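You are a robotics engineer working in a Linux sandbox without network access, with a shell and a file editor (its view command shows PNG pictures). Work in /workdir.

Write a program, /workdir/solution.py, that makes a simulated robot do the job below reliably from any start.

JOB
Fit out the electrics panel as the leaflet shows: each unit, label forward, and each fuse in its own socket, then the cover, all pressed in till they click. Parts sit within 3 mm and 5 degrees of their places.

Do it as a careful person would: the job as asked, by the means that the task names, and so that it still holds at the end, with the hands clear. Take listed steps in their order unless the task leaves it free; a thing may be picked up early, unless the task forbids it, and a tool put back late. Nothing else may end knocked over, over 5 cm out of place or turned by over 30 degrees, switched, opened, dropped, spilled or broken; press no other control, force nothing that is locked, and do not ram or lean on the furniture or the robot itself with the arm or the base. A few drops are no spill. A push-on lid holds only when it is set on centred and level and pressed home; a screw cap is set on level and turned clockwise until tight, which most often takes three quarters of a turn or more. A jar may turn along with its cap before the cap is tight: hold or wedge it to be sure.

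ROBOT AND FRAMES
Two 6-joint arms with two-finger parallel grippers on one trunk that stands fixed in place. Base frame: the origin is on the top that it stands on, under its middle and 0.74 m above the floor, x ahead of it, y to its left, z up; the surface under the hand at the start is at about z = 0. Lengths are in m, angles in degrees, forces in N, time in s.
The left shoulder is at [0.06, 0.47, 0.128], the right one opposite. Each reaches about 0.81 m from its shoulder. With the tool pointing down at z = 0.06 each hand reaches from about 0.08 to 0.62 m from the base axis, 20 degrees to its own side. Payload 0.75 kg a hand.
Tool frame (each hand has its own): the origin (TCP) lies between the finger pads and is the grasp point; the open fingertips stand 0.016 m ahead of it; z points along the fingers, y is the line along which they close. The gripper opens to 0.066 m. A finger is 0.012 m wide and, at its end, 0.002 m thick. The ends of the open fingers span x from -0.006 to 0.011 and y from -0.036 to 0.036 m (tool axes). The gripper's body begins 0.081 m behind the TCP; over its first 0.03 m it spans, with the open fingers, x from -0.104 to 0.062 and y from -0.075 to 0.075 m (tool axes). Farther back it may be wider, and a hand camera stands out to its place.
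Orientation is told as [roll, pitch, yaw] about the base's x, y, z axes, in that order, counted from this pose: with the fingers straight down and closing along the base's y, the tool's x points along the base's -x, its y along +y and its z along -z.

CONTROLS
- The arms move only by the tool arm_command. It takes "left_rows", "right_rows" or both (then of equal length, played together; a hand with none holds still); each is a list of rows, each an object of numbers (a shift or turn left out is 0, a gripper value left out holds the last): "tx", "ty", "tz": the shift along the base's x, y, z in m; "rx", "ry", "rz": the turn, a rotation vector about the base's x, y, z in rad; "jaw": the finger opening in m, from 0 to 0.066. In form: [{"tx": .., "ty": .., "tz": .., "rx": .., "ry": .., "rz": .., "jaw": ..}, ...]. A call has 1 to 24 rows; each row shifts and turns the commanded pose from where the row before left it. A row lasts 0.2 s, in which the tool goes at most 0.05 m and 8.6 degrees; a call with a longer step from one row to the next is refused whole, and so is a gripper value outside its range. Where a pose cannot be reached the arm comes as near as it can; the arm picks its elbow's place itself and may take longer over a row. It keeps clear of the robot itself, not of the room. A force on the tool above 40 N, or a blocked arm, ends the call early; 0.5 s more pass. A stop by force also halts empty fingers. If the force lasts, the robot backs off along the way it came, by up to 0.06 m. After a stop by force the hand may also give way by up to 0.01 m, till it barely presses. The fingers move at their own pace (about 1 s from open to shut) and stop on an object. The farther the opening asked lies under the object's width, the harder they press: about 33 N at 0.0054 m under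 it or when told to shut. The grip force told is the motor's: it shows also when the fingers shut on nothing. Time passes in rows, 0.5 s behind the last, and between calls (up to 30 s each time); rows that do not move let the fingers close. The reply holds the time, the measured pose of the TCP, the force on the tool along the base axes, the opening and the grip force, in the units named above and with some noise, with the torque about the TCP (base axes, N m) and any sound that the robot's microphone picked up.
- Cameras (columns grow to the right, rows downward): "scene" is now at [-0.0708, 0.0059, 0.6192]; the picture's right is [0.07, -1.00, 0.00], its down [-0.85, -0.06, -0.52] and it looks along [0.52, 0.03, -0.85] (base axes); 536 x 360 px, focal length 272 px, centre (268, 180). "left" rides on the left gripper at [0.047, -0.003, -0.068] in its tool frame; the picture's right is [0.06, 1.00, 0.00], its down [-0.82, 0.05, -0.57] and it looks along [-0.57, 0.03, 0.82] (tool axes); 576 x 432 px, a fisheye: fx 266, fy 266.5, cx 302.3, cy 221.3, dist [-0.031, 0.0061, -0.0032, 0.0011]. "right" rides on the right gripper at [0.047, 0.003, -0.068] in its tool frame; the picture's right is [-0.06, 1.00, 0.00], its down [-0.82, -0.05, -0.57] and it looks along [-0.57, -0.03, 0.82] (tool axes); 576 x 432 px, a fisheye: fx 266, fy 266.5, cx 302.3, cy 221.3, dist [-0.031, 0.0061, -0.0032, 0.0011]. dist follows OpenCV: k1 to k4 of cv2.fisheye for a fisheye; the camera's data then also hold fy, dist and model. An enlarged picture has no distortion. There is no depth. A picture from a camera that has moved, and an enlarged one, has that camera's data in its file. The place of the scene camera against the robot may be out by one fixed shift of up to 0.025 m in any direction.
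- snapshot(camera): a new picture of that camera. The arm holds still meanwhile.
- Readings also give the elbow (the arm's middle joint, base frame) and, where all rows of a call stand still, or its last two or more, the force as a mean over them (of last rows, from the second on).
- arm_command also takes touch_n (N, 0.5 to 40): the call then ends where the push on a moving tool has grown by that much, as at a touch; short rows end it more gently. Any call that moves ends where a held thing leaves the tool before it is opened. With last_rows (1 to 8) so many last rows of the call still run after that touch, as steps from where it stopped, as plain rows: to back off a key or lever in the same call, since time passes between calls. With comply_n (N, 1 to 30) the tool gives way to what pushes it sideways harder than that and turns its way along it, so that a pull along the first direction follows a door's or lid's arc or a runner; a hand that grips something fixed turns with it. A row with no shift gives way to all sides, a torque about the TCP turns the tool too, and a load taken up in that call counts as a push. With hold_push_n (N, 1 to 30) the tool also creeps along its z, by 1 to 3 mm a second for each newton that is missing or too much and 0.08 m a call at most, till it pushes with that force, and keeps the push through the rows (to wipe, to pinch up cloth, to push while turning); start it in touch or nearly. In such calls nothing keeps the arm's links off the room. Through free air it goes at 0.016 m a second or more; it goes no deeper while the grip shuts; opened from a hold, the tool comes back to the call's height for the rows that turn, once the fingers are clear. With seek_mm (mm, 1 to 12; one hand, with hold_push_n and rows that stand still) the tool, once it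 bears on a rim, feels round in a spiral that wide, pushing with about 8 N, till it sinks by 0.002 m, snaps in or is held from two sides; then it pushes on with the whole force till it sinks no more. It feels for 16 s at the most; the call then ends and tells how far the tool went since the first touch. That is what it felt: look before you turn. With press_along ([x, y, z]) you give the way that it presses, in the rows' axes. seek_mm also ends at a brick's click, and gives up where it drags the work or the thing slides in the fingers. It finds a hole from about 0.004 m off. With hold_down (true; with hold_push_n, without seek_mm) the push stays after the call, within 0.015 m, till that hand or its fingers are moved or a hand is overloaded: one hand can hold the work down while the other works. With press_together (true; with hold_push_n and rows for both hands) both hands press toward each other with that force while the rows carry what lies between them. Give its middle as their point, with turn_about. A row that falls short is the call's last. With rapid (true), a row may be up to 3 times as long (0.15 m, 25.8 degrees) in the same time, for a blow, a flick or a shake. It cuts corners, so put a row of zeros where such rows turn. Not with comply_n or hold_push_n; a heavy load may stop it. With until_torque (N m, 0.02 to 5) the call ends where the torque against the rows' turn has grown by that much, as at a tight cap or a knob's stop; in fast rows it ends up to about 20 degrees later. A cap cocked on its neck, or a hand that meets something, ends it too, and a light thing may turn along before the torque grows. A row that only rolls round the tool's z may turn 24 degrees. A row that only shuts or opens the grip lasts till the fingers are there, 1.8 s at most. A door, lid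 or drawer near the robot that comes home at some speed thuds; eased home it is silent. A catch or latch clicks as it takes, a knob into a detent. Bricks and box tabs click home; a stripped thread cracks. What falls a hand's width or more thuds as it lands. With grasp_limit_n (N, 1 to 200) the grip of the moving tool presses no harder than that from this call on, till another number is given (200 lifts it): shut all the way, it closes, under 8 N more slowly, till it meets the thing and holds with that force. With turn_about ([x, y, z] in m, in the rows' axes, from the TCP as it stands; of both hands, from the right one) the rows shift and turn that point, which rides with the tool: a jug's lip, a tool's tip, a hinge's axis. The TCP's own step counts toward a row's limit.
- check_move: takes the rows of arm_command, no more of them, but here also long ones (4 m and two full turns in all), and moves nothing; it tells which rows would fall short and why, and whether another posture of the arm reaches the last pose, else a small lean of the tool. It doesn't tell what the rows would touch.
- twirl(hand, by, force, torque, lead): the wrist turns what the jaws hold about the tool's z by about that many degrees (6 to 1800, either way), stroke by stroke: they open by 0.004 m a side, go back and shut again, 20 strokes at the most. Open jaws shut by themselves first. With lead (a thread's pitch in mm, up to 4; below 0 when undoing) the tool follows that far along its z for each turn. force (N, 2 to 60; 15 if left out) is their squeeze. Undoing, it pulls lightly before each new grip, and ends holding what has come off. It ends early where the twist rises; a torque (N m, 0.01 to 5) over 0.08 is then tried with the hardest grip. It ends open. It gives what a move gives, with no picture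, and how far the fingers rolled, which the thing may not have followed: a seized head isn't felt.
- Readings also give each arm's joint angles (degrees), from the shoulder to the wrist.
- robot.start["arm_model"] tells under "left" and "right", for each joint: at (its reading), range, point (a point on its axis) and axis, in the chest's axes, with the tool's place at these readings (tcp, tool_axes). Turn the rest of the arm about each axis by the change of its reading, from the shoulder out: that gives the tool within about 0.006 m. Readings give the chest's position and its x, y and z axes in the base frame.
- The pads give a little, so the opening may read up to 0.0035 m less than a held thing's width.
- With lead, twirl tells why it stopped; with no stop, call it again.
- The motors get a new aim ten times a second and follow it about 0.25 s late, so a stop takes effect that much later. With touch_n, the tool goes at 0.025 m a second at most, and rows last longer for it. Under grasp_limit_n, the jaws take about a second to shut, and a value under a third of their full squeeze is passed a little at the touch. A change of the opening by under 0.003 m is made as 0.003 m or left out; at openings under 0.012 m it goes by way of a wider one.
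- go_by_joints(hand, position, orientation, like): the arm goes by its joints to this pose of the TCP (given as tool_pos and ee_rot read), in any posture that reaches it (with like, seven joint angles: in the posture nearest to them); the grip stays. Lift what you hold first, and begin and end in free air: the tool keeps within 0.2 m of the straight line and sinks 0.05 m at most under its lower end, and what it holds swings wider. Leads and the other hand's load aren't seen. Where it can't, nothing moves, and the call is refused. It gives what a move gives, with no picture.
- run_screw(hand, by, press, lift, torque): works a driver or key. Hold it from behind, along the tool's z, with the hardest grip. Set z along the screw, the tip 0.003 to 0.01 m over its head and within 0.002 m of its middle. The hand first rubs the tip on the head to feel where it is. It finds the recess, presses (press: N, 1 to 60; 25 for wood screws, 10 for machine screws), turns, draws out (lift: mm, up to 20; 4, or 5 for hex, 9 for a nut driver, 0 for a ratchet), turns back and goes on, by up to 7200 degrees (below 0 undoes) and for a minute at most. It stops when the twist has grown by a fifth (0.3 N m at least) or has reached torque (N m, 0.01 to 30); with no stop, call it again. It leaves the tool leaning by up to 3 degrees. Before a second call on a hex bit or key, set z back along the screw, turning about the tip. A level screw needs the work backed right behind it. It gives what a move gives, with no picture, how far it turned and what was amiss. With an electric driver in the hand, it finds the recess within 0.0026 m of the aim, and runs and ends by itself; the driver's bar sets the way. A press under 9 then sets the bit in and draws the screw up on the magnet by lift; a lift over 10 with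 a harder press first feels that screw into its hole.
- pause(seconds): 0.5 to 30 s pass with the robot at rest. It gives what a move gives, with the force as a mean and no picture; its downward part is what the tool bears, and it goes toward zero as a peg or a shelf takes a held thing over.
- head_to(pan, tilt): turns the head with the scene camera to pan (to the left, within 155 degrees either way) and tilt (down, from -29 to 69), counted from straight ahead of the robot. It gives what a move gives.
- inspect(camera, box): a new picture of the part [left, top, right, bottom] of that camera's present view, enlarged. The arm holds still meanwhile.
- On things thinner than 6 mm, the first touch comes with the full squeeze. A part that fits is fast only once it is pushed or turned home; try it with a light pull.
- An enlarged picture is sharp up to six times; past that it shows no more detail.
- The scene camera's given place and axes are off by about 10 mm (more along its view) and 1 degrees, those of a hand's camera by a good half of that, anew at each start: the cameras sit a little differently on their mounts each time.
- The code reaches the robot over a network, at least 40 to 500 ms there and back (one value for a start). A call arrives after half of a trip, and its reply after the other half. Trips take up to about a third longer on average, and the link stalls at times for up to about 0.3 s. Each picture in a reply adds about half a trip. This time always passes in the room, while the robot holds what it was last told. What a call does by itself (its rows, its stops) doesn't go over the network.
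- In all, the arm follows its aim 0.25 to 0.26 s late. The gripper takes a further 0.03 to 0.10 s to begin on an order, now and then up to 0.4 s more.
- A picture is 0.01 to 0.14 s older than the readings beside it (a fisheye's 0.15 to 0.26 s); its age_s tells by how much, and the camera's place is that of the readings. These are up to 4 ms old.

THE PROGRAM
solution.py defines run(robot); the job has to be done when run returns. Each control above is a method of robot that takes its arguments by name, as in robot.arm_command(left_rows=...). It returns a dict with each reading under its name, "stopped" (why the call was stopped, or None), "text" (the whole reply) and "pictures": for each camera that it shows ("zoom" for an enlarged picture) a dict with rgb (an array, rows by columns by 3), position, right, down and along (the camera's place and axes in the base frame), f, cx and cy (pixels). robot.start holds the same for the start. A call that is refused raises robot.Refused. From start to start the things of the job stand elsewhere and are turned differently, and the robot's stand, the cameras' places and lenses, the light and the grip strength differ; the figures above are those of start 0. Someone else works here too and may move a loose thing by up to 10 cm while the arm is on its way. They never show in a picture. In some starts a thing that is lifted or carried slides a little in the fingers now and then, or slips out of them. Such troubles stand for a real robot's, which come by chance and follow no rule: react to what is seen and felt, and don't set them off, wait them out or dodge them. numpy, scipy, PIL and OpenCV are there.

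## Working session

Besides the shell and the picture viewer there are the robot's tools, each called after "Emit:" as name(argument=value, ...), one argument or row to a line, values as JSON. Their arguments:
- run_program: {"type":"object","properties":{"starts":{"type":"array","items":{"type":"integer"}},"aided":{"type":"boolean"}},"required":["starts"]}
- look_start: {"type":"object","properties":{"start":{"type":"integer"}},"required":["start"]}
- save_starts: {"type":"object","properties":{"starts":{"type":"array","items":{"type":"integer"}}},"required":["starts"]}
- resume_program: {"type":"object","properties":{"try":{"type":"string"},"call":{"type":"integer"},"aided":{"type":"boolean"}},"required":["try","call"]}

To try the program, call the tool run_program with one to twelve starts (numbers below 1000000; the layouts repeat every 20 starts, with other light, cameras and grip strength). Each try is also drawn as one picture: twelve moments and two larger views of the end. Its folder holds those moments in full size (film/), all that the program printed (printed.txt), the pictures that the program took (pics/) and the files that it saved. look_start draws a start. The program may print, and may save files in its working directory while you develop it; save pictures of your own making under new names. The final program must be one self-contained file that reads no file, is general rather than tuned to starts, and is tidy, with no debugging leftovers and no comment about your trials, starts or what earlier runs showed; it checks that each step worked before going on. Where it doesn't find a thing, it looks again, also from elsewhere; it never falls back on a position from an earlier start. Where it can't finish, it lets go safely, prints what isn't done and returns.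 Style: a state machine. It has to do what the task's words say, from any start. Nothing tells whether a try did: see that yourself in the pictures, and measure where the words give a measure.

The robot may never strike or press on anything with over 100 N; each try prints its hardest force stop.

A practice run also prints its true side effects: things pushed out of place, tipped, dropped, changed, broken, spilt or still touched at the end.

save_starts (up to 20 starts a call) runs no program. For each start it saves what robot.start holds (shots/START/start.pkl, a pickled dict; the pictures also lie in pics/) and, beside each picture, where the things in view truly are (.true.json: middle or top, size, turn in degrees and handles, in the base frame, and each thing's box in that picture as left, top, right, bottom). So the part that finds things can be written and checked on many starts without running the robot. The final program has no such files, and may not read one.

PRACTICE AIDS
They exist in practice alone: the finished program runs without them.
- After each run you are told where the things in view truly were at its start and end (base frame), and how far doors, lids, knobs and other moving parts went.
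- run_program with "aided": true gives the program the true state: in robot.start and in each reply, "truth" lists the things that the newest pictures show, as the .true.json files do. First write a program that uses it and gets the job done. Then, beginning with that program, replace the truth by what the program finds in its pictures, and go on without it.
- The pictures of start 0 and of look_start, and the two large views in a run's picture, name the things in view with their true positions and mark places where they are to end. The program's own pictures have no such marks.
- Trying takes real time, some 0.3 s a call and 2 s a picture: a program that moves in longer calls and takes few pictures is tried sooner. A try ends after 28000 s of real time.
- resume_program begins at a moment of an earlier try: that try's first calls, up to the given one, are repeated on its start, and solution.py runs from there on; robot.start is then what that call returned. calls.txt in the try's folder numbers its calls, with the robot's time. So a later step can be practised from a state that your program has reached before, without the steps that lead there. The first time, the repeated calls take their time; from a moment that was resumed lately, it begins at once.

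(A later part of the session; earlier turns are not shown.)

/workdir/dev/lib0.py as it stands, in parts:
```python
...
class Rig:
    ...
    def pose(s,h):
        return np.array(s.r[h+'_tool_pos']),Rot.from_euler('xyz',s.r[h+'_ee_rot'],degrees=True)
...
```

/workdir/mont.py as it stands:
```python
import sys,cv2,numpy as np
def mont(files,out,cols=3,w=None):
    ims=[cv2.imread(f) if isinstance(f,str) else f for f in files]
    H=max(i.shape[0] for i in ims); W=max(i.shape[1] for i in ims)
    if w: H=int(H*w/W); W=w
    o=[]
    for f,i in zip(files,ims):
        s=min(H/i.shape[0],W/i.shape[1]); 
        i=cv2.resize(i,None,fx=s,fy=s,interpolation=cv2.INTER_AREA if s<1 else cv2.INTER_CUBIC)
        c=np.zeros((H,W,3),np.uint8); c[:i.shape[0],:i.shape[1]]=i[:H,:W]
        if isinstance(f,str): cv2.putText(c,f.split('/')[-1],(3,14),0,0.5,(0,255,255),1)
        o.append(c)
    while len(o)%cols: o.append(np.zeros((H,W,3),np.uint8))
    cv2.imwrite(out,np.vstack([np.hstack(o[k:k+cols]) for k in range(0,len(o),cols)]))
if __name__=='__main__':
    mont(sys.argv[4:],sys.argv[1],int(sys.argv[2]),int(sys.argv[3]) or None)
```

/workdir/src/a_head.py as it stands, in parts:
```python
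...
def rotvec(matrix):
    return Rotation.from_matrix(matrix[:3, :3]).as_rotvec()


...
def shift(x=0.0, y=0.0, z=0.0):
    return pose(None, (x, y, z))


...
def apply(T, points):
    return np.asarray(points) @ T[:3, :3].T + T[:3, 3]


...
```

```bash
cd /workdir; cat dev/core.py dev/panelfit.py dev/ba.py dev/lib0.py
```

```text
import glob as _g, pickle, sys, os, time
for _f in sorted(_g.glob('/workdir/src/*.py')):
    exec(compile(open(_f).read(),_f,'exec'))
np.set_printoptions(precision=3,suppress=True,linewidth=170)
sys.path.insert(0,'/workdir')
from mont import mont
def draw(view,bodies,others=(),scale=1.0,spacing=3,crop=None,see=False,gain=1.0):
    im=np.clip(view.rgb[:,:,::-1]*gain,0,255).astype(np.uint8)
    im=cv2.resize(im,None,fx=scale,fy=scale,interpolation=cv2.INTER_CUBIC)
    for k,(s,T) in enumerate(bodies):
        o=Outline(view,s,T,[b for j,b in enumerate(bodies) if j!=k]+list(others),spacing,see)
        for p in o.pixels:
            cv2.circle(im,tuple(int(x) for x in np.round(((p+0.5)*scale-0.5)*16)),10,[(0,255,0),(255,0,255),(0,255,255),(255,255,0),(0,0,255)][k%5],-1,cv2.LINE_AA,4)
    if crop is not None:
        c=view.project(crop[0])*scale; h=crop[1]
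        im=cv2.getRectSubPix(im,(2*h,2*h),(float(round(c[0]))+.5,float(round(c[1]))+.5))
    return im
def tw(T):
    x=untwist(T); return np.r_[x[:3]/MM,x[3:]/DEG]
import sys; sys.path.insert(0,'/workdir/dev')
from core import *
WOOD,NEST,TABLE,DECK,BASE,IVORY,BLACK=(185,150,105),(115,75,45),(130,130,132),(85,85,90),(65,88,120),(225,220,208),(45,45,47)
P0=dict(ix=30,iy=63,ihx=10.5,ihy=19, rx=31,ry=-15,rhx=11.5,rhy=15, sx=33,sy=-76,shx=13,shy=13, fx=-26.5,fy=69,fhx=9.5,fhy=12,
 wall=3.2,slot=2.7,zs=53,zd=40,zb=22,bx=0,
 kx=-19,ky=-38,pitch=27,khx=11,khy=4,kwall=2.6,zk=50,zblk=49.5,bhx=14.5,bhy=42,lx=-48,lhx=5.5,lhy=9,
 ox=-0.5,n1x=65,n1y=180,n1hx=16,n1hy=16,n2x=-15,n2y=245,n2hx=14.5,n2hy=18,n3x=70,n3y=-205,n3hx=22,n3hy=14,n4x=-25,n4y=-260,n4hx=13,n4hy=15,nw=6,zn=27,
 h1x=-16,h1y=165,h2x=-81,h2y=-160,h3y=-205,hhx=13,hhy=6,zh=27,dhx=60,dhy=103,phx=70,phy=112)
def ring(x,y,hx,hy,w,z0,z1,col,slot=0,wy=None):
    wy=wy or w
    S=[box(x+hx-w,x+hx,y-hy,y+hy,z0,z1,col),box(x-hx,x+hx,y-hy,y-hy+wy,z0,z1,col),box(x-hx,x+hx,y+hy-wy,y+hy,z0,z1,col)]
    if slot: S+=[box(x-hx,x-hx+w,y-hy,y-slot,z0,z1,col),box(x-hx,x-hx+w,y+slot,y+hy,z0,z1,col)]
    else: S+=[box(x-hx,x-hx+w,y-hy,y+hy,z0,z1,col)]
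    return S
def world(p):
    g=type('P',(),p)
    S=[box(-400,500,-700,700,-20,0,TABLE,0),box(g.ox-140,g.ox+140,-300,300,0,14,WOOD),
       prism(rounded(g.bx,0,g.phx,g.phy,9),14,g.zb,BASE),prism(rounded(g.bx,0,g.dhx,g.dhy,5),g.zb,g.zd,DECK,0),box(60,71,-35,98,22,38,BLACK,0)]
    for k in 'irsf': S+=ring(p[k+'x'],p[k+'y'],p[k+'hx'],p[k+'hy'],g.wall,g.zd,g.zs,IVORY,g.slot)
    S+=[box(g.kx-g.bhx,g.kx+g.bhx,g.ky-g.bhy,g.ky+g.bhy,g.zd,g.zblk,BLACK,0.01)]
    for j,c in ((1,(210,60,55)),(0,(60,110,210)),(-1,(230,200,50))):
        y=g.ky+j*g.pitch
        S+=ring(g.kx,y,g.khx,g.khy,g.kwall,g.zd,g.zk,IVORY)
        S+=[box(g.lx-g.lhx,g.lx+g.lhx,y-g.lhy,y+g.lhy,g.zd-1,g.zd+0.1,c)]
    for k in ('n1','n2','n3','n4'): S+=ring(p[k+'x'],p[k+'y'],p[k+'hx'],p[k+'hy'],g.nw,14,g.zn,NEST)
    for x,y in((g.h1x,g.h1y),(g.h2x,g.h2y),(g.h2x,g.h3y)): S+=[box(x-g.hhx,x+g.hhx,y-g.hhy,y+g.hhy,14,g.zh,NEST)]
    return Shape(S)
def locate(v,W,others=(),reach=60):
    c=[]
    T0=v.T.copy()
    for roll in (-6,-3,0,3,6):
        v.T=T0@turn(EZ,roll)
        o=Outline(v,W,np.eye(4),others,5)
        for s,d in best_shifts(slide(v,o,reach,3),3,2):
            c.append((s,inv(swing(v,o.pixels.mean(0),d))@v.T))
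    c.sort(key=lambda x:-x[0]); best=None
    for s,T in c[:3]:
        v.T=T
        A=adjoint(inv(T))
        f=fit_pose([v],W,np.eye(4),others,(np.eye(4),A.T@weights(20,8)@A),(16,10,5,3),5)
        if best is None or f.score>best[0]: best=(f.score,inv(f.T)@T)
    v.T=best[1]; return best[0]
if __name__=='__main__':
    L=pickle.load(open('runs/005_start0/log.pkl','rb'))
    W=world(P0); ims=[]
    for e in [L[1],L[2]]+[e for e in L if e['tag']=='wide'][:4]:
        v=View(e['pic']); v.T=shift(-0.345)@v.told; t=time.time(); T0=v.T
        print(locate(v,W),tw(inv(T0)@v.T),time.time()-t)
        ims.append(draw(v,[(W,np.eye(4))],scale=1.15))
    mont(ims,'tmp/m.png',3)
from core import *
def edge_corners(S):
    ia=[];ib=[];off=0
    for s in S.solids:
        if s.trust>0:
            for e in s.edges:
                ia.append(off+np.argmin(np.linalg.norm(s.corners-e[:3],axis=1))); ib.append(off+np.argmin(np.linalg.norm(s.corners-e[3:6],axis=1)))
        off+=len(s.corners)
    return np.array(ia),np.array(ib)
def ba(build,P,free,groups,reaches=(5,4,3,2,2),sig=None,spacing=3,see=False,verbose=True):
    """groups: dicts with views, T, others (list or function of view), prior (T,info), key (build argument)"""
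    P=dict(P); P0=dict(P); sig=sig or {}
    for reach in reaches:
        cache={}
        def get(key):
            if key not in cache:
                b=(lambda p:build(p)) if key is None else (lambda p:build(p,key))
                S=b(P); D=np.stack([(b({**P,k:P[k]+1e-3}).corners-S.corners)/1e-3 for k in free],-1)
                cache[key]=(S,D)+edge_corners(S)
            return cache[key]
        n=len(free); N=n+6*len(groups); rows=[]
        for gi,g in enumerate(groups):
            for v in g['views']:
                S,D,ia,ib=get(getattr(v,'key',g.get('key')))
                oth=g.get('others',()); oth=oth(v) if callable(oth) else oth
                o=Outline(v,S,g['T'],oth,spacing,see)
                if len(o.pixels)<6: continue
                o.measure(reach,4 if see else 1.5)
                J=o.jacobian(g['T'])
                a,b=S.corners[ia[o.edge]],S.corners[ib[o.edge]]
                t=(((o.local-a)*(b-a)).sum(1)/((b-a)**2).sum(1))[:,None,None]
                Jp=np.einsum('ni,nik->nk',J[:,:3],D[ia[o.edge]]*(1-t)+D[ib[o.edge]]*t)
                rows.append((gi,o,np.c_[Jp,J]))
        x=np.zeros(N)
        for blur in np.geomspace(max(reach/2,1),max(reach/4,0.8),5):
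            H=np.zeros((N,N)); b=np.zeros(N); sc=[]
            for gi,o,J in rows:
                idx=np.r_[np.arange(n),n+6*gi+np.arange(6)]
                m=J@x[idx]; err=o.offsets-m[:,None]; lk=o.fits*np.exp(-0.5*(err/blur)**2); tot=lk.sum(1)
                r=(lk*err).sum(1)/(tot+1e-9); w=o.trust*tot/(tot+0.2)/blur**2/5
                H[np.ix_(idx,idx)]+=J.T@(J*w[:,None]); b[idx]+=J.T@(w*r); sc.append(lk.max(1)@o.trust/o.trust.sum())
            for k,name in enumerate(free):
                s=sig.get(name,3.0); H[k,k]+=s**-2; b[k]+=(P0[name]-P[name]-x[k])*s**-2
            for gi,g in enumerate(groups):
                c,K=g.get('prior') or (g['T'],weights(20,20)); i=slice(n+6*gi,n+6*gi+6)
                H[i,i]+=K; b[i]+=K@(untwist(inv(g['T'])@c)-x[i])
            x+=np.linalg.solve(H,b)
        for k,name in enumerate(free): P[name]=round(float(P[name]+x[k]),3)
        for gi,g in enumerate(groups): g['T']=g['T']@twist(x[n+6*gi:n+6*gi+6])
        if verbose: print('reach',reach,'score',np.mean(sc).round(3),'max step',np.abs(x[:n]).max().round(2))
    C=np.sqrt(np.diag(np.linalg.inv(H)))[:n]
    if verbose: print(' '.join(f'{k}={P[k]:.2f}'+(f'(±{c:.1f})' if c>0.15 else '') for k,c in zip(free,C)))
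    return P
import numpy as np, time, os, json, pickle
from scipy.spatial.transform import Rotation as Rot
np.set_printoptions(precision=4,suppress=True,linewidth=160)
R0=np.diag([-1.,1,-1])
class Rig:
    def __init__(s,robot):
        s.robot=robot; s.r=robot.start; s.log=[]; s.t0=time.time()
    def call(s,name,**kw):
        r=getattr(s.robot,name)(**kw)
        if 'left_tool_pos' in r: s.r=r
        return r
    def pose(s,h):
        return np.array(s.r[h+'_tool_pos']),Rot.from_euler('xyz',s.r[h+'_ee_rot'],degrees=True)
    def go(s,h,p,e,jaw=None,step=0.03,still=2,**kw):
        p0,Ra=s.pose(h)
        p=np.array(p,float); R=Rot.from_euler('xyz',e,degrees=True) if not isinstance(e,Rot) else e
        d=p-p0; rv=(R*Ra.inv()).as_rotvec()
        n=int(max(np.linalg.norm(d)/step,np.linalg.norm(rv)/0.13))+1
        row=dict(zip(('tx','ty','tz','rx','ry','rz'),map(float,np.r_[d,rv]/n)))
        if jaw is not None: row['jaw']=jaw
        rows=[row]*n+[{}]*still
        while rows:
            r=s.call('arm_command',**{h+'_rows':rows[:24]},**kw); rows=rows[24:]
        s.show(h,f'go {p}')
        return r
    def show(s,h,tag=''):
        r=s.r
        print(f"{r['time_s']:6.1f} {h[0]} {tag} -> {np.array(r[h+'_tool_pos'])*1000} {r[h+'_ee_rot']} F{r[h+'_contact_force']} w{r[h+'_gripper_width']} {r['stopped'] or ''} q{r[h+'_joint angles']}",file=open("log.txt","a"))
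    def keep(s,pic,cam,tag):
        s.log.append(dict(cam=cam,tag=tag,pic=pic,r={k:v for k,v in s.r.items() if k not in('pictures','text')}))
    def zoom(s,cam,box,tag=''):
        z=s.robot.inspect(camera=cam,box=[float(b) for b in box])
        s.keep(z['pictures']['zoom'],cam,tag)
        return z['pictures']['zoom']
    def snap(s,cam,tag=''):
        z=s.robot.snapshot(camera=cam)
        s.keep(z['pictures'][cam],cam,tag)
        return z['pictures'][cam]
    def scene_zoom(s,c,p,half,tag=''):
        d=np.array(p)-c['position']
        u=c['cx']+c['f']*d@c['right']/(d@c['along']); v=c['cy']+c['f']*d@c['down']/(d@c['along'])
        return s.zoom('scene',[u-half,v-half*0.6716,u+half,v+half*0.6716],tag)
    def hand_zoom(s,h,p,half,tag=''):
        p0,R=s.pose(h); R=R.as_matrix()@R0
        sg=1 if h=='left' else -1
        C=np.array([[0.06*sg,1,0],[-0.82,0.05*sg,-0.57],[-0.57,0.03*sg,0.82]])
        d=C@(R.T@(np.array(p)-p0)-[0.047,-0.003*sg,-0.068])
        th=np.arctan2(np.hypot(d[0],d[1]),d[2]); td=th*(1-0.031*th**2+0.0061*th**4)
        uv=np.array([302.3,221.3])+266*td*d[:2]/np.hypot(d[0],d[1])
        b=np.r_[uv-half,uv+half]
        b=np.clip(b,0,[576,432,576,432])
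        return s.zoom(h,b,tag)
    def save(s):
        pickle.dump(s.log,open('log.pkl','wb')); print('wall',time.time()-s.t0)

class Rig2(Rig):
    def __init__(s,robot):
        super().__init__(robot); s.cmd={h:s.pose(h) for h in ('left','right')}
    def go(s,h,p,e,jaw=None,step=0.04,still=2,**kw):
        p0,Ra=s.cmd[h]
        p=np.array(p,float); R=Rot.from_euler('xyz',e,degrees=True) if not isinstance(e,Rot) else e
        d=p-p0; rv=(R*Ra.inv()).as_rotvec()
        n=int(max(np.linalg.norm(d)/step,np.linalg.norm(rv)/0.14))+1
        row=dict(zip(('tx','ty','tz','rx','ry','rz'),map(float,np.r_[d,rv]/n)))
        if jaw is not None: row['jaw']=jaw
        rows=[row]*n+[{}]*still
        while rows:
            r=s.call('arm_command',**{h+'_rows':rows[:24]},**kw); rows=rows[24:]
        s.cmd[h]=(p,R)
        s.show(h,f'go {p}')
        return r
    def keep(s,pic,cam,tag):
        super().keep(pic,cam,tag); s.log[-1]['cmd']={h:(p,R.as_matrix()@R0) for h,(p,R) in s.cmd.items()}; s.log[-1]['truth0']=s.robot.start.get('truth')
```

View /workdir/start0/pics/000_scene.png

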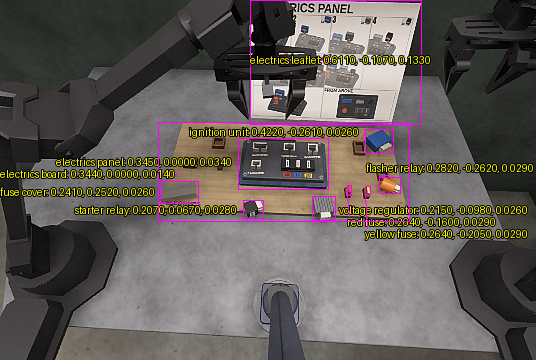

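```bash
cd /workdir; ls runs/002_start0/pics | head -60; cat dev/t5.py; cat dev/t4.py; cat mont.py; cat solution.py
```

```text
000_left.json
000_left.png
000_right.json
000_right.png
000_scene.json
000_scene.png
003_scene.json
003_scene.png
004_zoom.json
004_zoom.png
005_zoom.json
005_zoom.png
006_zoom.json
006_zoom.png
007_zoom.json
007_zoom.png
008_zoom.json
008_zoom.png
009_zoom.json
009_zoom.png
010_zoom.json
010_zoom.png
011_zoom.json
011_zoom.png
013_zoom.json
013_zoom.png
014_zoom.json
014_zoom.png
import sys; sys.path.insert(0,'/workdir/dev')
from core import *
P,D=pickle.load(open('tmp/panel.pkl','rb'))
def toolT(r,h): return pose(Rotation.from_euler('xyz',r[h+'_ee_rot'],degrees=True).as_matrix()@np.diag([-1.,1,-1]),r[h+'_tool_pos'])
def chain(s,q):
    T=shift(0.06,-0.47*s,0.128); F=[]
    for ax,sg,off,a in zip((EZ,EY,EY,EZ,EY,EZ),(s,1,1,s,1,s),((0,0,0),(0,0,0),(0.06,0,0.3),(0,0,0.2),(0,0,0.1),(0,0,0.105)),q):
        T=T@pose(rot(ax*sg*a),off); F.append((T,T[:3,:3]@ax*sg))
    return T@shift(0,0,0.0947),F
def grav(s,q):
    T,F=chain(s,q)
    pts=[(1,apply(F[1][0],(0.02,0,0.2)),0.8),(2,apply(F[2][0],(0,0,0.1)),0.32),(3,apply(F[3][0],(0,0,0.05)),0.41),(4,apply(F[4][0],(0,0,0.05)),0.12),(5,apply(T,(-0.012,0,-0.1)),0.6)]
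    return np.array([sum(np.cross(p-F[j][0][:3,3],(0,0,-9.81*m))@F[j][1] for k,p,m in pts if k>=j) for j in range(6)])
for run in('005_start0','005_start2'):
  for h,s in(('left',-1),('right',1)):
    E=[d for d in D if d[0]==run and d[1]==h]
    Q=[];G=[];Y=[];S=[]
    for _,_,r,cmd,told,true in E:
        q=np.delete(r[h+'_joint angles'],2)*DEG; Tt=toolT(r,h)
        M=inv(Tt)@told
        Q.append((q,Tt,M,true)); G.append(grav(s,q))
    if run.endswith('0'): print('fk err',np.mean([tw(inv(chain(s,q)[0])@Tt) for q,Tt,_,_ in Q],0))
    def res(x,mode):
        R=[]
        for (q,Tt,M,true),g in zip(Q,G):
            dq=x[:6]*DEG
            if mode>0: dq=dq+x[12:18]*DEG*g
            if mode>1: dq=dq+x[18:24]*DEG*np.tanh(g/0.02)
            T=Tt@inv(chain(s,q)[0])@chain(s,q+dq)[0]@M@twist(x[6:12]*[MM,MM,MM,DEG,DEG,DEG])
            R.append(tw(inv(T)@true)*[1,1,1,3,3,3])
        return np.r_[np.ravel(R),x[:6]/3,x[6:12]/[3,3,7,.5,.5,.5],x[12:]/3]
    for mode in (0,1,2):
        o=least_squares(res,np.zeros(24),args=(mode,),loss='soft_l1')
        r=o.fun[:len(Q)*6].reshape(-1,6)/[1,1,1,3,3,3]
        print(run,h,mode,'mad',np.median(np.abs(r),0)*1.48,'off',o.x[:6].round(1),'mount',o.x[6:12].round(1),'flex',o.x[12:18].round(1),'play',o.x[18:].round(1))
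    if h=='left':print(np.c_[r,G].round(2))
import sys; sys.path.insert(0,'/workdir/dev')
from panelfit import *
from ba import ba
def toolT(r,h): return pose(Rotation.from_euler('xyz',r[h+'_ee_rot'],degrees=True).as_matrix()@np.diag([-1.,1,-1]),r[h+'_tool_pos'])
F0=dict(zt=16,x0=-2,x1=6,y0=0,t=1.5,xa=-22,xb=20,gi=1.5,yo=18,xa2=-20,xb2=20,yo2=18)
GRIP=(38,38,40)
def fingers(p,w):
    g=type('P',(),p); S=[]
    for s in (1,-1):
        f=lambda pts:[(x,s*(y+w/2),z) for x,y,z in pts]
        S.append(Solid(f([(g.x0,g.y0,g.zt),(g.x1,g.y0,g.zt),(g.x0,g.y0+g.t,g.zt),(g.x1,g.y0+g.t,g.zt),(g.xa,g.gi,-35),(g.xb,g.gi,-35),(g.xa2,g.yo2,-35),(g.xb2,g.yo,-35)]),GRIP))
        S.append(Solid(f([(g.xa-1,g.gi-.5,-32),(g.xb+1,g.gi-.5,-32),(g.xa2-1,g.yo2+1,-32),(g.xb2+1,g.yo+1,-32),(-29,1.5,-48),(-29,23,-48),(31,1.5,-48),(31,23,-48),(-25,2,-75),(-25,23,-75),(28,2,-62),(28,23,-62),(20,2,-75),(20,23,-75)]),GRIP,0))
    return Shape(S)
G=[]
SKY=Shape([box(-2000,2000,-2000,2000,300,310,(150,150,150),0)])
def coarse(vs,S,T,reach,oth):
    v=vs[0]; o=Outline(v,S,T,oth,4)
    s,d=best_shifts(slide(v,o,reach,2),2,1)[0]
    r=v.rays([o.pixels.mean(0),o.pixels.mean(0)+d]); dist=np.linalg.norm(apply(T,o.local).mean(0)-v.T[:3,3])
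    return pose(None,(r[1]-r[0])*dist)@T
for d in sorted(__import__('glob').glob('runs/006_*')):
    L=pickle.load(open(d+'/log.pkl','rb'))
    for h in('left','right'):
        vs=[]
        for e in L:
            if e['cam']==h and e['tag'].startswith('own') and e['r'][h+'_gripper_width']>0.005:
                v=View(e['pic']); v.key=round(e['r'][h+'_gripper_width']*1000,1)
                v.T=inv(toolT(e['r'],h))@v.told if not vs else vs[0].T
                vs.append(v)
        T=coarse(vs[2:],fingers(F0,vs[2].key),np.eye(4),40,[(SKY,np.eye(4))])
        A=adjoint(inv(vs[0].T))
        G.append(dict(views=vs,T=T,others=[(SKY,np.eye(4))],prior=(np.eye(4),A.T@weights(4,0.5)@A),name=d+h))
n=len(G)
PP=pickle.load(open('tmp/panel.pkl','rb'))[0]; W=world(PP)
L=pickle.load(open('runs/007_start0/log.pkl','rb'))
v=View(L[1]['pic']); v.T=shift(-0.345)@v.told; T0=v.T.copy(); print(locate(v,W)); C=shift(0.345)@v.T@inv(v.told)
for e in L:
    if e['tag']=='finger':
        v=View(e['pic']); v.T=C@v.told; v.key=round(e['r']['right_gripper_width']*1000,1); T=toolT(e['r'],'right')
        G.append(dict(views=[v],T=coarse([v],fingers(F0,v.key),T,50,[(W,shift(0.345))]),others=[(W,shift(0.345))],prior=(T,weights(4,3)),name='ext'))
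F=ba(fingers,F0,list(F0),G,(16,12,10,8,6,4,3,2,2),spacing=6,sig=dict(zt=0.1))
M=[]
for g in G[:n]:
    v=g['views'][0]; M.append(tw(inv(v.T)@inv(g['T'])@v.T)); print(g['name'],M[-1])
print(np.mean(M,0),np.std(M,0))
print(G[0]['views'][0].T,G[1]['views'][0].T)
ims=[]
for g,k in[(G[0],0),(G[1],3),(G[5],6)]+[(g,0) for g in G[n:]]:
    v=g['views'][k]; ims.append(draw(v,[(fingers(F,v.key),g['T'])],gain=1.5,spacing=5))
mont(ims[:3],'tmp/a.png',3,536); mont(ims[3:],'tmp/b.png',3); cv2.imwrite('tmp/m.png',np.vstack([cv2.imread('tmp/a.png'),cv2.imread('tmp/b.png')]))
import sys,cv2,numpy as np
def mont(files,out,cols=3,w=None):
    ims=[cv2.imread(f) if isinstance(f,str) else f for f in files]
    H=max(i.shape[0] for i in ims); W=max(i.shape[1] for i in ims)
    if w: H=int(H*w/W); W=w
    o=[]
    for f,i in zip(files,ims):
        s=min(H/i.shape[0],W/i.shape[1]); 
        i=cv2.resize(i,None,fx=s,fy=s,interpolation=cv2.INTER_AREA if s<1 else cv2.INTER_CUBIC)
        c=np.zeros((H,W,3),np.uint8); c[:i.shape[0],:i.shape[1]]=i[:H,:W]
        if isinstance(f,str): cv2.putText(c,f.split('/')[-1],(3,14),0,0.5,(0,255,255),1)
        o.append(c)
    while len(o)%cols: o.append(np.zeros((H,W,3),np.uint8))
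    cv2.imwrite(out,np.vstack([np.hstack(o[k:k+cols]) for k in range(0,len(o),cols)]))
if __name__=='__main__':
    mont(sys.argv[4:],sys.argv[1],int(sys.argv[2]),int(sys.argv[3]) or None)
import sys; sys.path.insert(0,'/workdir/dev')
from lib0 import *
def run(robot):
    g=Rig2(robot)
    g.go('left',[0.3,0.4,0.22],[0,0,0]); g.go('right',[0.3,-0.33,0.22],[0,0,0])
    g.call('head_to',pan=0,tilt=50)
    c=g.snap('scene')
    g.scene_zoom(c,[0.3,0,0.03],130,'board')
    h='right'
    p=np.array([0.2,0.04,0.2])
    for w,yaw in ((0.066,55),(0.0,55),(0.0,100),(0.0,145),(0.04,190),(0.04,235)):
        R=Rot.from_euler('x',60,degrees=True)*Rot.from_euler('z',yaw,degrees=True)
        R=Rot.from_euler('y',30,degrees=True)*Rot.from_euler('x',70,degrees=True)*Rot.from_euler('z',yaw-20,degrees=True)
        g.go(h,p,R,jaw=w,still=4)
        g.zoom(h,[122,0,482,360],'wide')
        z=R.apply([0,0,-1])
        g.scene_zoom(c,p-0.03*z,50,'finger')
        g.scene_zoom(c,p-0.09*z,120,'hand')
    g.save()
```

```bash
cd /workdir; python3 mont.py tmp/m.png 3 0 runs/002_start0/pics/0{04,05,06,07,08,09,10,11,13,14}_zoom.png
```

```text
(no output)
```

View /workdir/tmp/m.png

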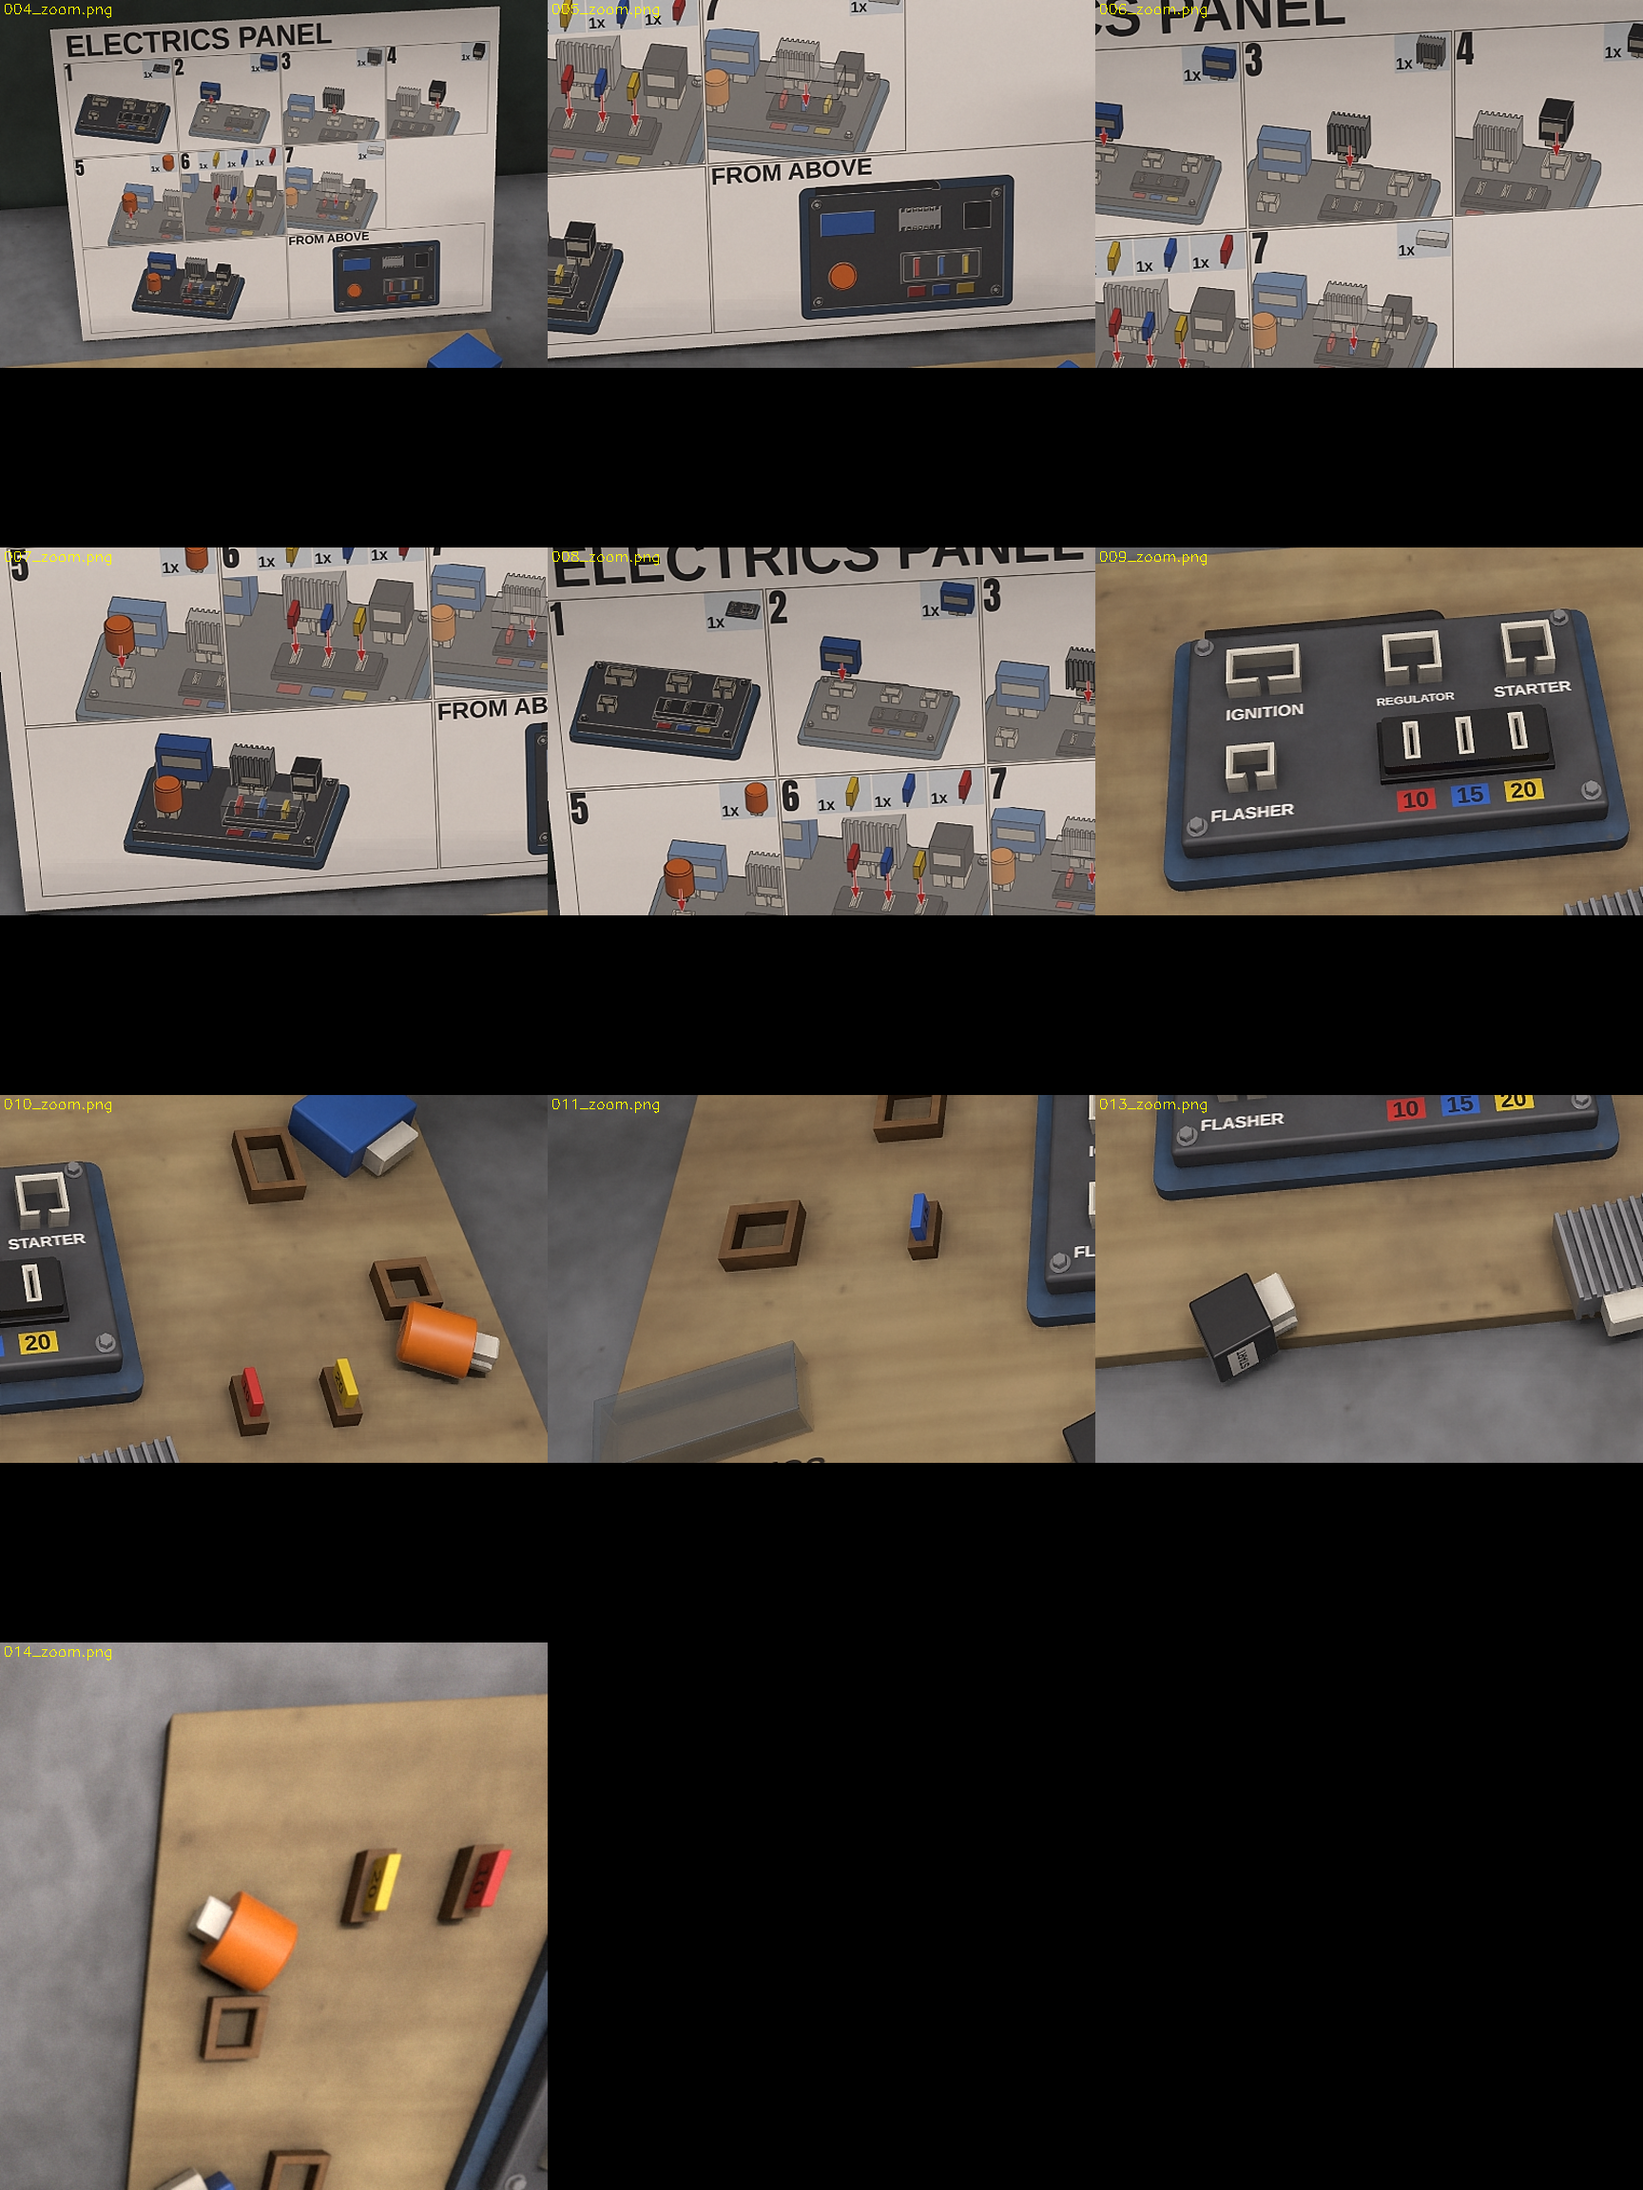

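```bash
cd /workdir; cat > src/e_kinematics.py <<'EOF'


# ---------------------------------------------------------------- arm kinematics

JOINT_AXES = (2, 1, 1, 2, 1, 2)
JOINT_PLACES = ((0, 0, 0), (0, 0, 0), (0.06, 0, 0.3), (0, 0, 0.2), (0, 0, 0.1), (0, 0, 0.105))
FLANGE_TO_TCP, WRIST_TO_TCP, FOREARM = 0.0947, 0.1997, 0.3
UPPER_ARM, CRANK = np.hypot(0.06, 0.3), np.arctan2(0.06, 0.3)
# The working range keeps off the joint stops, the stretched elbow and the straight wrist.
JOINT_LOW = np.array([-120, -85, 30, -160, 18, -168]) * DEG
JOINT_HIGH = np.array([120, 66, 168, 160, 121, 168]) * DEG


def spin(axis, angles):
    """Poses that turn about the y (1) or z (2) axis by each of the angles."""
    i, j = (2, 0) if axis == 1 else (0, 1)
    T = np.zeros(np.shape(angles) + (4, 4))
    T[..., axis, axis] = T[..., 3, 3] = 1
    T[..., i, i] = T[..., j, j] = np.cos(angles)
    T[..., j, i] = np.sin(angles)
    T[..., i, j] = -T[..., j, i]
    return T


class Chain:
    """The six joints of one arm, in the base frame. Works on single postures and on arrays of them."""

    def __init__(self, side):
        self.sign = -1 if side == "left" else 1
        self.signs = np.array([self.sign, 1, 1, self.sign, 1, self.sign])
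        self.shoulder = np.array([0.06, -0.47 * self.sign, 0.128])

    def frames(self, q):
        T, frames = pose(None, self.shoulder), []
        for k in range(6):
            step = spin(JOINT_AXES[k], self.signs[k] * q[..., k])
            step[..., :3, 3] = JOINT_PLACES[k]
            T = T @ step
            frames.append(T)
        return frames

    def tool(self, q):
        return self.frames(q)[-1] @ shift(z=FLANGE_TO_TCP)

    def jacobian(self, q):
        frames = self.frames(q)
        tcp = apply(frames[-1], (0, 0, FLANGE_TO_TCP))
        axes = np.array([F[:3, a] * s for F, a, s in zip(frames, JOINT_AXES, self.signs)])
        return np.c_[np.cross(axes, tcp - np.array(frames)[:, :3, 3]), axes].T

    def solve(self, T):
        """Joint angles with the elbow up and the wrist bent forward. Out of reach, the elbow is stretched."""
        wrist = T[..., :3, 3] - WRIST_TO_TCP * T[..., :3, 2] - self.shoulder
        heading, out = np.arctan2(wrist[..., 1], wrist[..., 0]), np.hypot(wrist[..., 0], wrist[..., 1])
        bend = np.arccos(np.clip(((wrist ** 2).sum(-1) - UPPER_ARM ** 2 - FOREARM ** 2) / (2 * UPPER_ARM * FOREARM), -1, 1))
        lean = np.arctan2(out, wrist[..., 2]) - np.arctan2(FOREARM * np.sin(bend), UPPER_ARM + FOREARM * np.cos(bend))
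        R = spin(1, -lean - bend) @ spin(2, -heading) @ T
        return self.signs * np.stack([heading, lean - CRANK, bend + CRANK, np.arctan2(R[..., 1, 2], R[..., 0, 2]),
                                      np.arccos(np.clip(R[..., 2, 2], -1, 1)), np.arctan2(R[..., 2, 1], -R[..., 2, 0])], -1)


def leeway(q):
    """How far (degrees) a posture lies inside the working range."""
    return np.minimum(q - JOINT_LOW, JOINT_HIGH - q).min(-1) / DEG


def read_pose(reply, side):
    R = Rotation.from_euler("xyz", reply[side + "_ee_rot"], degrees=True).as_matrix() * (-1, 1, -1)
    return pose(R, reply[side + "_tool_pos"])
EOF
cat > solution.py <<'EOF'
import sys; sys.path.insert(0,'/workdir/dev')
from core import *
def rows_of(Ts):
    R=[]
    for A,B in zip(Ts,Ts[1:]):
        R.append(dict(zip(('tx','ty','tz','rx','ry','rz'),map(float,np.r_[B[:3,3]-A[:3,3],rotvec(B[:3,:3]@A[:3,:3].T)]))))
    return R
def run(robot):
    rng=np.random.default_rng(1); L=[]
    C={h:Chain(h) for h in('left','right')}
    def keep(tag,r): L.append((tag,{h:qc[h].copy() for h in C},{k:v for k,v in r.items() if k!='pictures'}))
    qc={}
    for h in C:
        q=C[h].solve(pose(np.diag([-1.,1,-1]),(0.28,0.25 if h=='left' else -0.25,0.2))); qc[h]=q
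    for h in C:
        T=C[h].tool(qc[h])
        r=robot.go_by_joints(hand=h,position=T[:3,3].tolist(),orientation=[0,0,0])
    keep('joints',r)
    def move(goal,tag,still=0):
        n=1
        while True:
            P={h:C[h].tool(np.linspace(qc[h],goal[h],n+1)) for h in C}
            if all(gap(a,b)[0]<0.04 and gap(a,b)[1]<8 for h in C for a,b in zip(P[h],P[h][1:])): break
            n+=1
        R={h:rows_of(list(P[h]))+[{}]*still for h in C}
        for k in range(0,n+still,24):
            r=robot.arm_command(left_rows=R['left'][k:k+24],right_rows=R['right'][k:k+24])
        qc.update(goal); keep(tag,r)
    for k in range(9):
        goal={}
        for h,s in(('left',1),('right',-1)):
            while True:
                T=pose(rot(np.r_[rng.normal(0,0.25,2),0])@rot(EZ*rng.uniform(-1.5,1.5))@np.diag([-1.,1,-1]),(rng.uniform(0.15,0.38),s*rng.uniform(0.16,0.3),rng.uniform(0.13,0.22)))
                q=C[h].solve(T)
                if leeway(q)>5: break
            goal[h]=q
        move(goal,'big')
        keep('pause',robot.pause(seconds=0.5))
        if k%3==0:
            keep('pause',robot.pause(seconds=2)); keep('pause',robot.pause(seconds=6))
        for j in range(2):
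            sg=rng.choice([-1,1],6)
            move({h:qc[h]+sg*np.array([1,2.5,2,1.5,1.5,1.5])*DEG for h in C},'step')
            move({h:qc[h]+sg*0.1*DEG for h in C},'tiny')
            move({h:qc[h]-sg*np.array([1,2.5,2,1.5,1.5,1.5])*DEG for h in C},'step')
    pickle.dump(L,open('log.pkl','wb'))
EOF
```

```text
(no output)
```

Emit:
run_program(
  starts=[0,21,42,63],
  aided=true,
)

```text
start 0: the program ran to its end; ended at 138 s after 80 calls; force stops 0; side effects: none; picture: runs/008_start0/film.png
truly, at the start (base frame, m): ignition unit middle [0.422, -0.261, 0.026], turned 123.0 degrees; voltage regulator middle [0.215, -0.098, 0.026], turned 97.0 degrees; starter relay middle [0.207, 0.067, 0.028], turned -159.0 degrees; flasher relay middle [0.282, -0.262, 0.029], turned 155.0 degrees; red fuse middle [0.264, -0.16, 0.029], turned -90.0 degrees; blue fuse middle [0.329, 0.165, 0.029], turned -90.0 degrees; yellow fuse middle [0.264, -0.205, 0.029], turned -90.0 degrees; fuse cover middle [0.241, 0.252, 0.026], turned -76.0 degrees; electrics panel middle [0.345, 0.0, 0.034], turned -90.0 degrees; electrics board middle [0.344, 0.0, 0.014], turned -90.0 degrees; electrics leaflet middle [0.611, -0.107, 0.133], turned -90.0 degrees
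truly, at the end (base frame, m): ignition unit middle [0.422, -0.261, 0.026], turned 123.0 degrees; voltage regulator middle [0.215, -0.098, 0.026], turned 97.0 degrees; starter relay middle [0.207, 0.067, 0.028], turned -159.0 degrees; flasher relay middle [0.282, -0.262, 0.029], turned 155.0 degrees; red fuse middle [0.264, -0.16, 0.029], turned -90.0 degrees; blue fuse middle [0.329, 0.165, 0.029], turned -90.0 degrees; yellow fuse middle [0.264, -0.205, 0.029], turned -90.0 degrees; fuse cover middle [0.241, 0.252, 0.026], turned -76.0 degrees; electrics panel middle [0.345, 0.0, 0.034], turned -90.0 degrees; electrics board middle [0.344, 0.0, 0.014], turned -90.0 degrees; electrics leaflet middle [0.611, -0.107, 0.133], turned -90.0 degrees

start 21: the program ran to its end; ended at 114 s after 80 calls; force stops 0; side effects: none; picture: runs/008_start21/film.png
truly, at the start (base frame, m): ignition unit middle [0.269, -0.163, 0.026], turned 40.0 degrees; voltage regulator middle [0.271, 0.228, 0.026], turned -6.0 degrees; starter relay middle [0.325, 0.268, 0.028], turned 20.0 degrees; flasher relay middle [0.135, -0.121, 0.029], turned -76.0 degrees; red fuse middle [0.164, -0.16, 0.029], turned -90.0 degrees; blue fuse middle [0.229, 0.165, 0.029], turned -90.0 degrees; yellow fuse middle [0.164, -0.205, 0.029], turned -90.0 degrees; fuse cover middle [0.133, -0.028, 0.026], turned 92.0 degrees; electrics panel middle [0.245, 0.0, 0.034], turned -90.0 degrees; electrics board middle [0.244, 0.0, 0.014], turned -90.0 degrees; electrics leaflet middle [0.514, -0.059, 0.133], turned -91.0 degrees
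truly, at the end (base frame, m): ignition unit middle [0.269, -0.163, 0.026], turned 40.0 degrees; voltage regulator middle [0.271, 0.228, 0.026], turned -6.0 degrees; starter relay middle [0.325, 0.268, 0.028], turned 20.0 degrees; flasher relay middle [0.135, -0.121, 0.029], turned -76.0 degrees; red fuse middle [0.164, -0.16, 0.029], turned -90.0 degrees; blue fuse middle [0.229, 0.165, 0.029], turned -90.0 degrees; yellow fuse middle [0.164, -0.205, 0.029], turned -90.0 degrees; fuse cover middle [0.133, -0.028, 0.026], turned 92.0 degrees; electrics leaflet middle [0.514, -0.059, 0.133], turned -91.0 degrees; electrics panel middle [0.245, 0.0, 0.034], turned -90.0 degrees; electrics board middle [0.244, 0.0, 0.014], turned -90.0 degrees

start 42: the program ran to its end; ended at 120 s after 80 calls; force stops 0; side effects: none; picture: runs/008_start42/film.png
truly, at the start (base frame, m): ignition unit middle [0.172, -0.153, 0.026], turned -92.0 degrees; voltage regulator middle [0.356, 0.313, 0.021], turned 1.0 degrees; starter relay middle [0.333, 0.226, 0.028], turned 97.0 degrees; flasher relay middle [0.376, -0.289, 0.029], turned 14.0 degrees; red fuse middle [0.214, -0.16, 0.029], turned -90.0 degrees; blue fuse middle [0.279, 0.165, 0.029], turned -90.0 degrees; yellow fuse middle [0.214, -0.205, 0.029], turned -90.0 degrees; fuse cover middle [0.149, 0.148, 0.025], turned 170.0 degrees; electrics panel middle [0.295, 0.0, 0.034], turned -90.0 degrees; electrics board middle [0.294, 0.0, 0.014], turned -90.0 degrees; electrics leaflet middle [0.564, 0.0, 0.133], turned -90.0 degrees
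truly, at the end (base frame, m): ignition unit middle [0.172, -0.153, 0.026], turned -92.0 degrees; voltage regulator middle [0.356, 0.313, 0.021], turned 1.0 degrees; starter relay middle [0.333, 0.226, 0.028], turned 97.0 degrees; flasher relay middle [0.376, -0.289, 0.029], turned 14.0 degrees; red fuse middle [0.214, -0.16, 0.029], turned -90.0 degrees; blue fuse middle [0.279, 0.165, 0.029], turned -90.0 degrees; yellow fuse middle [0.214, -0.205, 0.029], turned -90.0 degrees; fuse cover middle [0.149, 0.148, 0.025], turned 170.0 degrees; electrics panel middle [0.295, 0.0, 0.034], turned -90.0 degrees; electrics board middle [0.294, 0.0, 0.014], turned -90.0 degrees; electrics leaflet middle [0.564, 0.0, 0.133], turned -90.0 degrees

start 63: the program ran to its end; ended at 111 s after 80 calls; force stops 0; side effects: none; picture: runs/008_start63/film.png
truly, at the start (base frame, m): ignition unit middle [0.304, -0.298, 0.026], turned -119.0 degrees; voltage regulator middle [0.424, 0.124, 0.026], turned -180.0 degrees; starter relay middle [0.419, 0.045, 0.028], turned -125.0 degrees; flasher relay middle [0.451, -0.124, 0.015], turned 1.0 degrees; red fuse middle [0.214, -0.16, 0.029], turned -90.0 degrees; blue fuse middle [0.279, 0.165, 0.029], turned -90.0 degrees; yellow fuse middle [0.214, -0.205, 0.029], turned -90.0 degrees; fuse cover middle [0.376, 0.292, 0.026], turned -87.0 degrees
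truly, at the end (base frame, m): ignition unit middle [0.304, -0.298, 0.026], turned -119.0 degrees; voltage regulator middle [0.424, 0.124, 0.026], turned -180.0 degrees; starter relay middle [0.419, 0.045, 0.028], turned -125.0 degrees; flasher relay middle [0.451, -0.124, 0.015], turned 1.0 degrees; red fuse middle [0.214, -0.16, 0.029], turned -90.0 degrees; blue fuse middle [0.279, 0.165, 0.029], turned -90.0 degrees; yellow fuse middle [0.214, -0.205, 0.029], turned -90.0 degrees; fuse cover middle [0.376, 0.292, 0.026], turned -87.0 degrees; electrics panel middle [0.295, 0.0, 0.034], turned -90.0 degrees; electrics board middle [0.294, 0.0, 0.014], turned -90.0 degrees; electrics leaflet middle [0.564, 0.0, 0.133], turned -90.0 degrees
```

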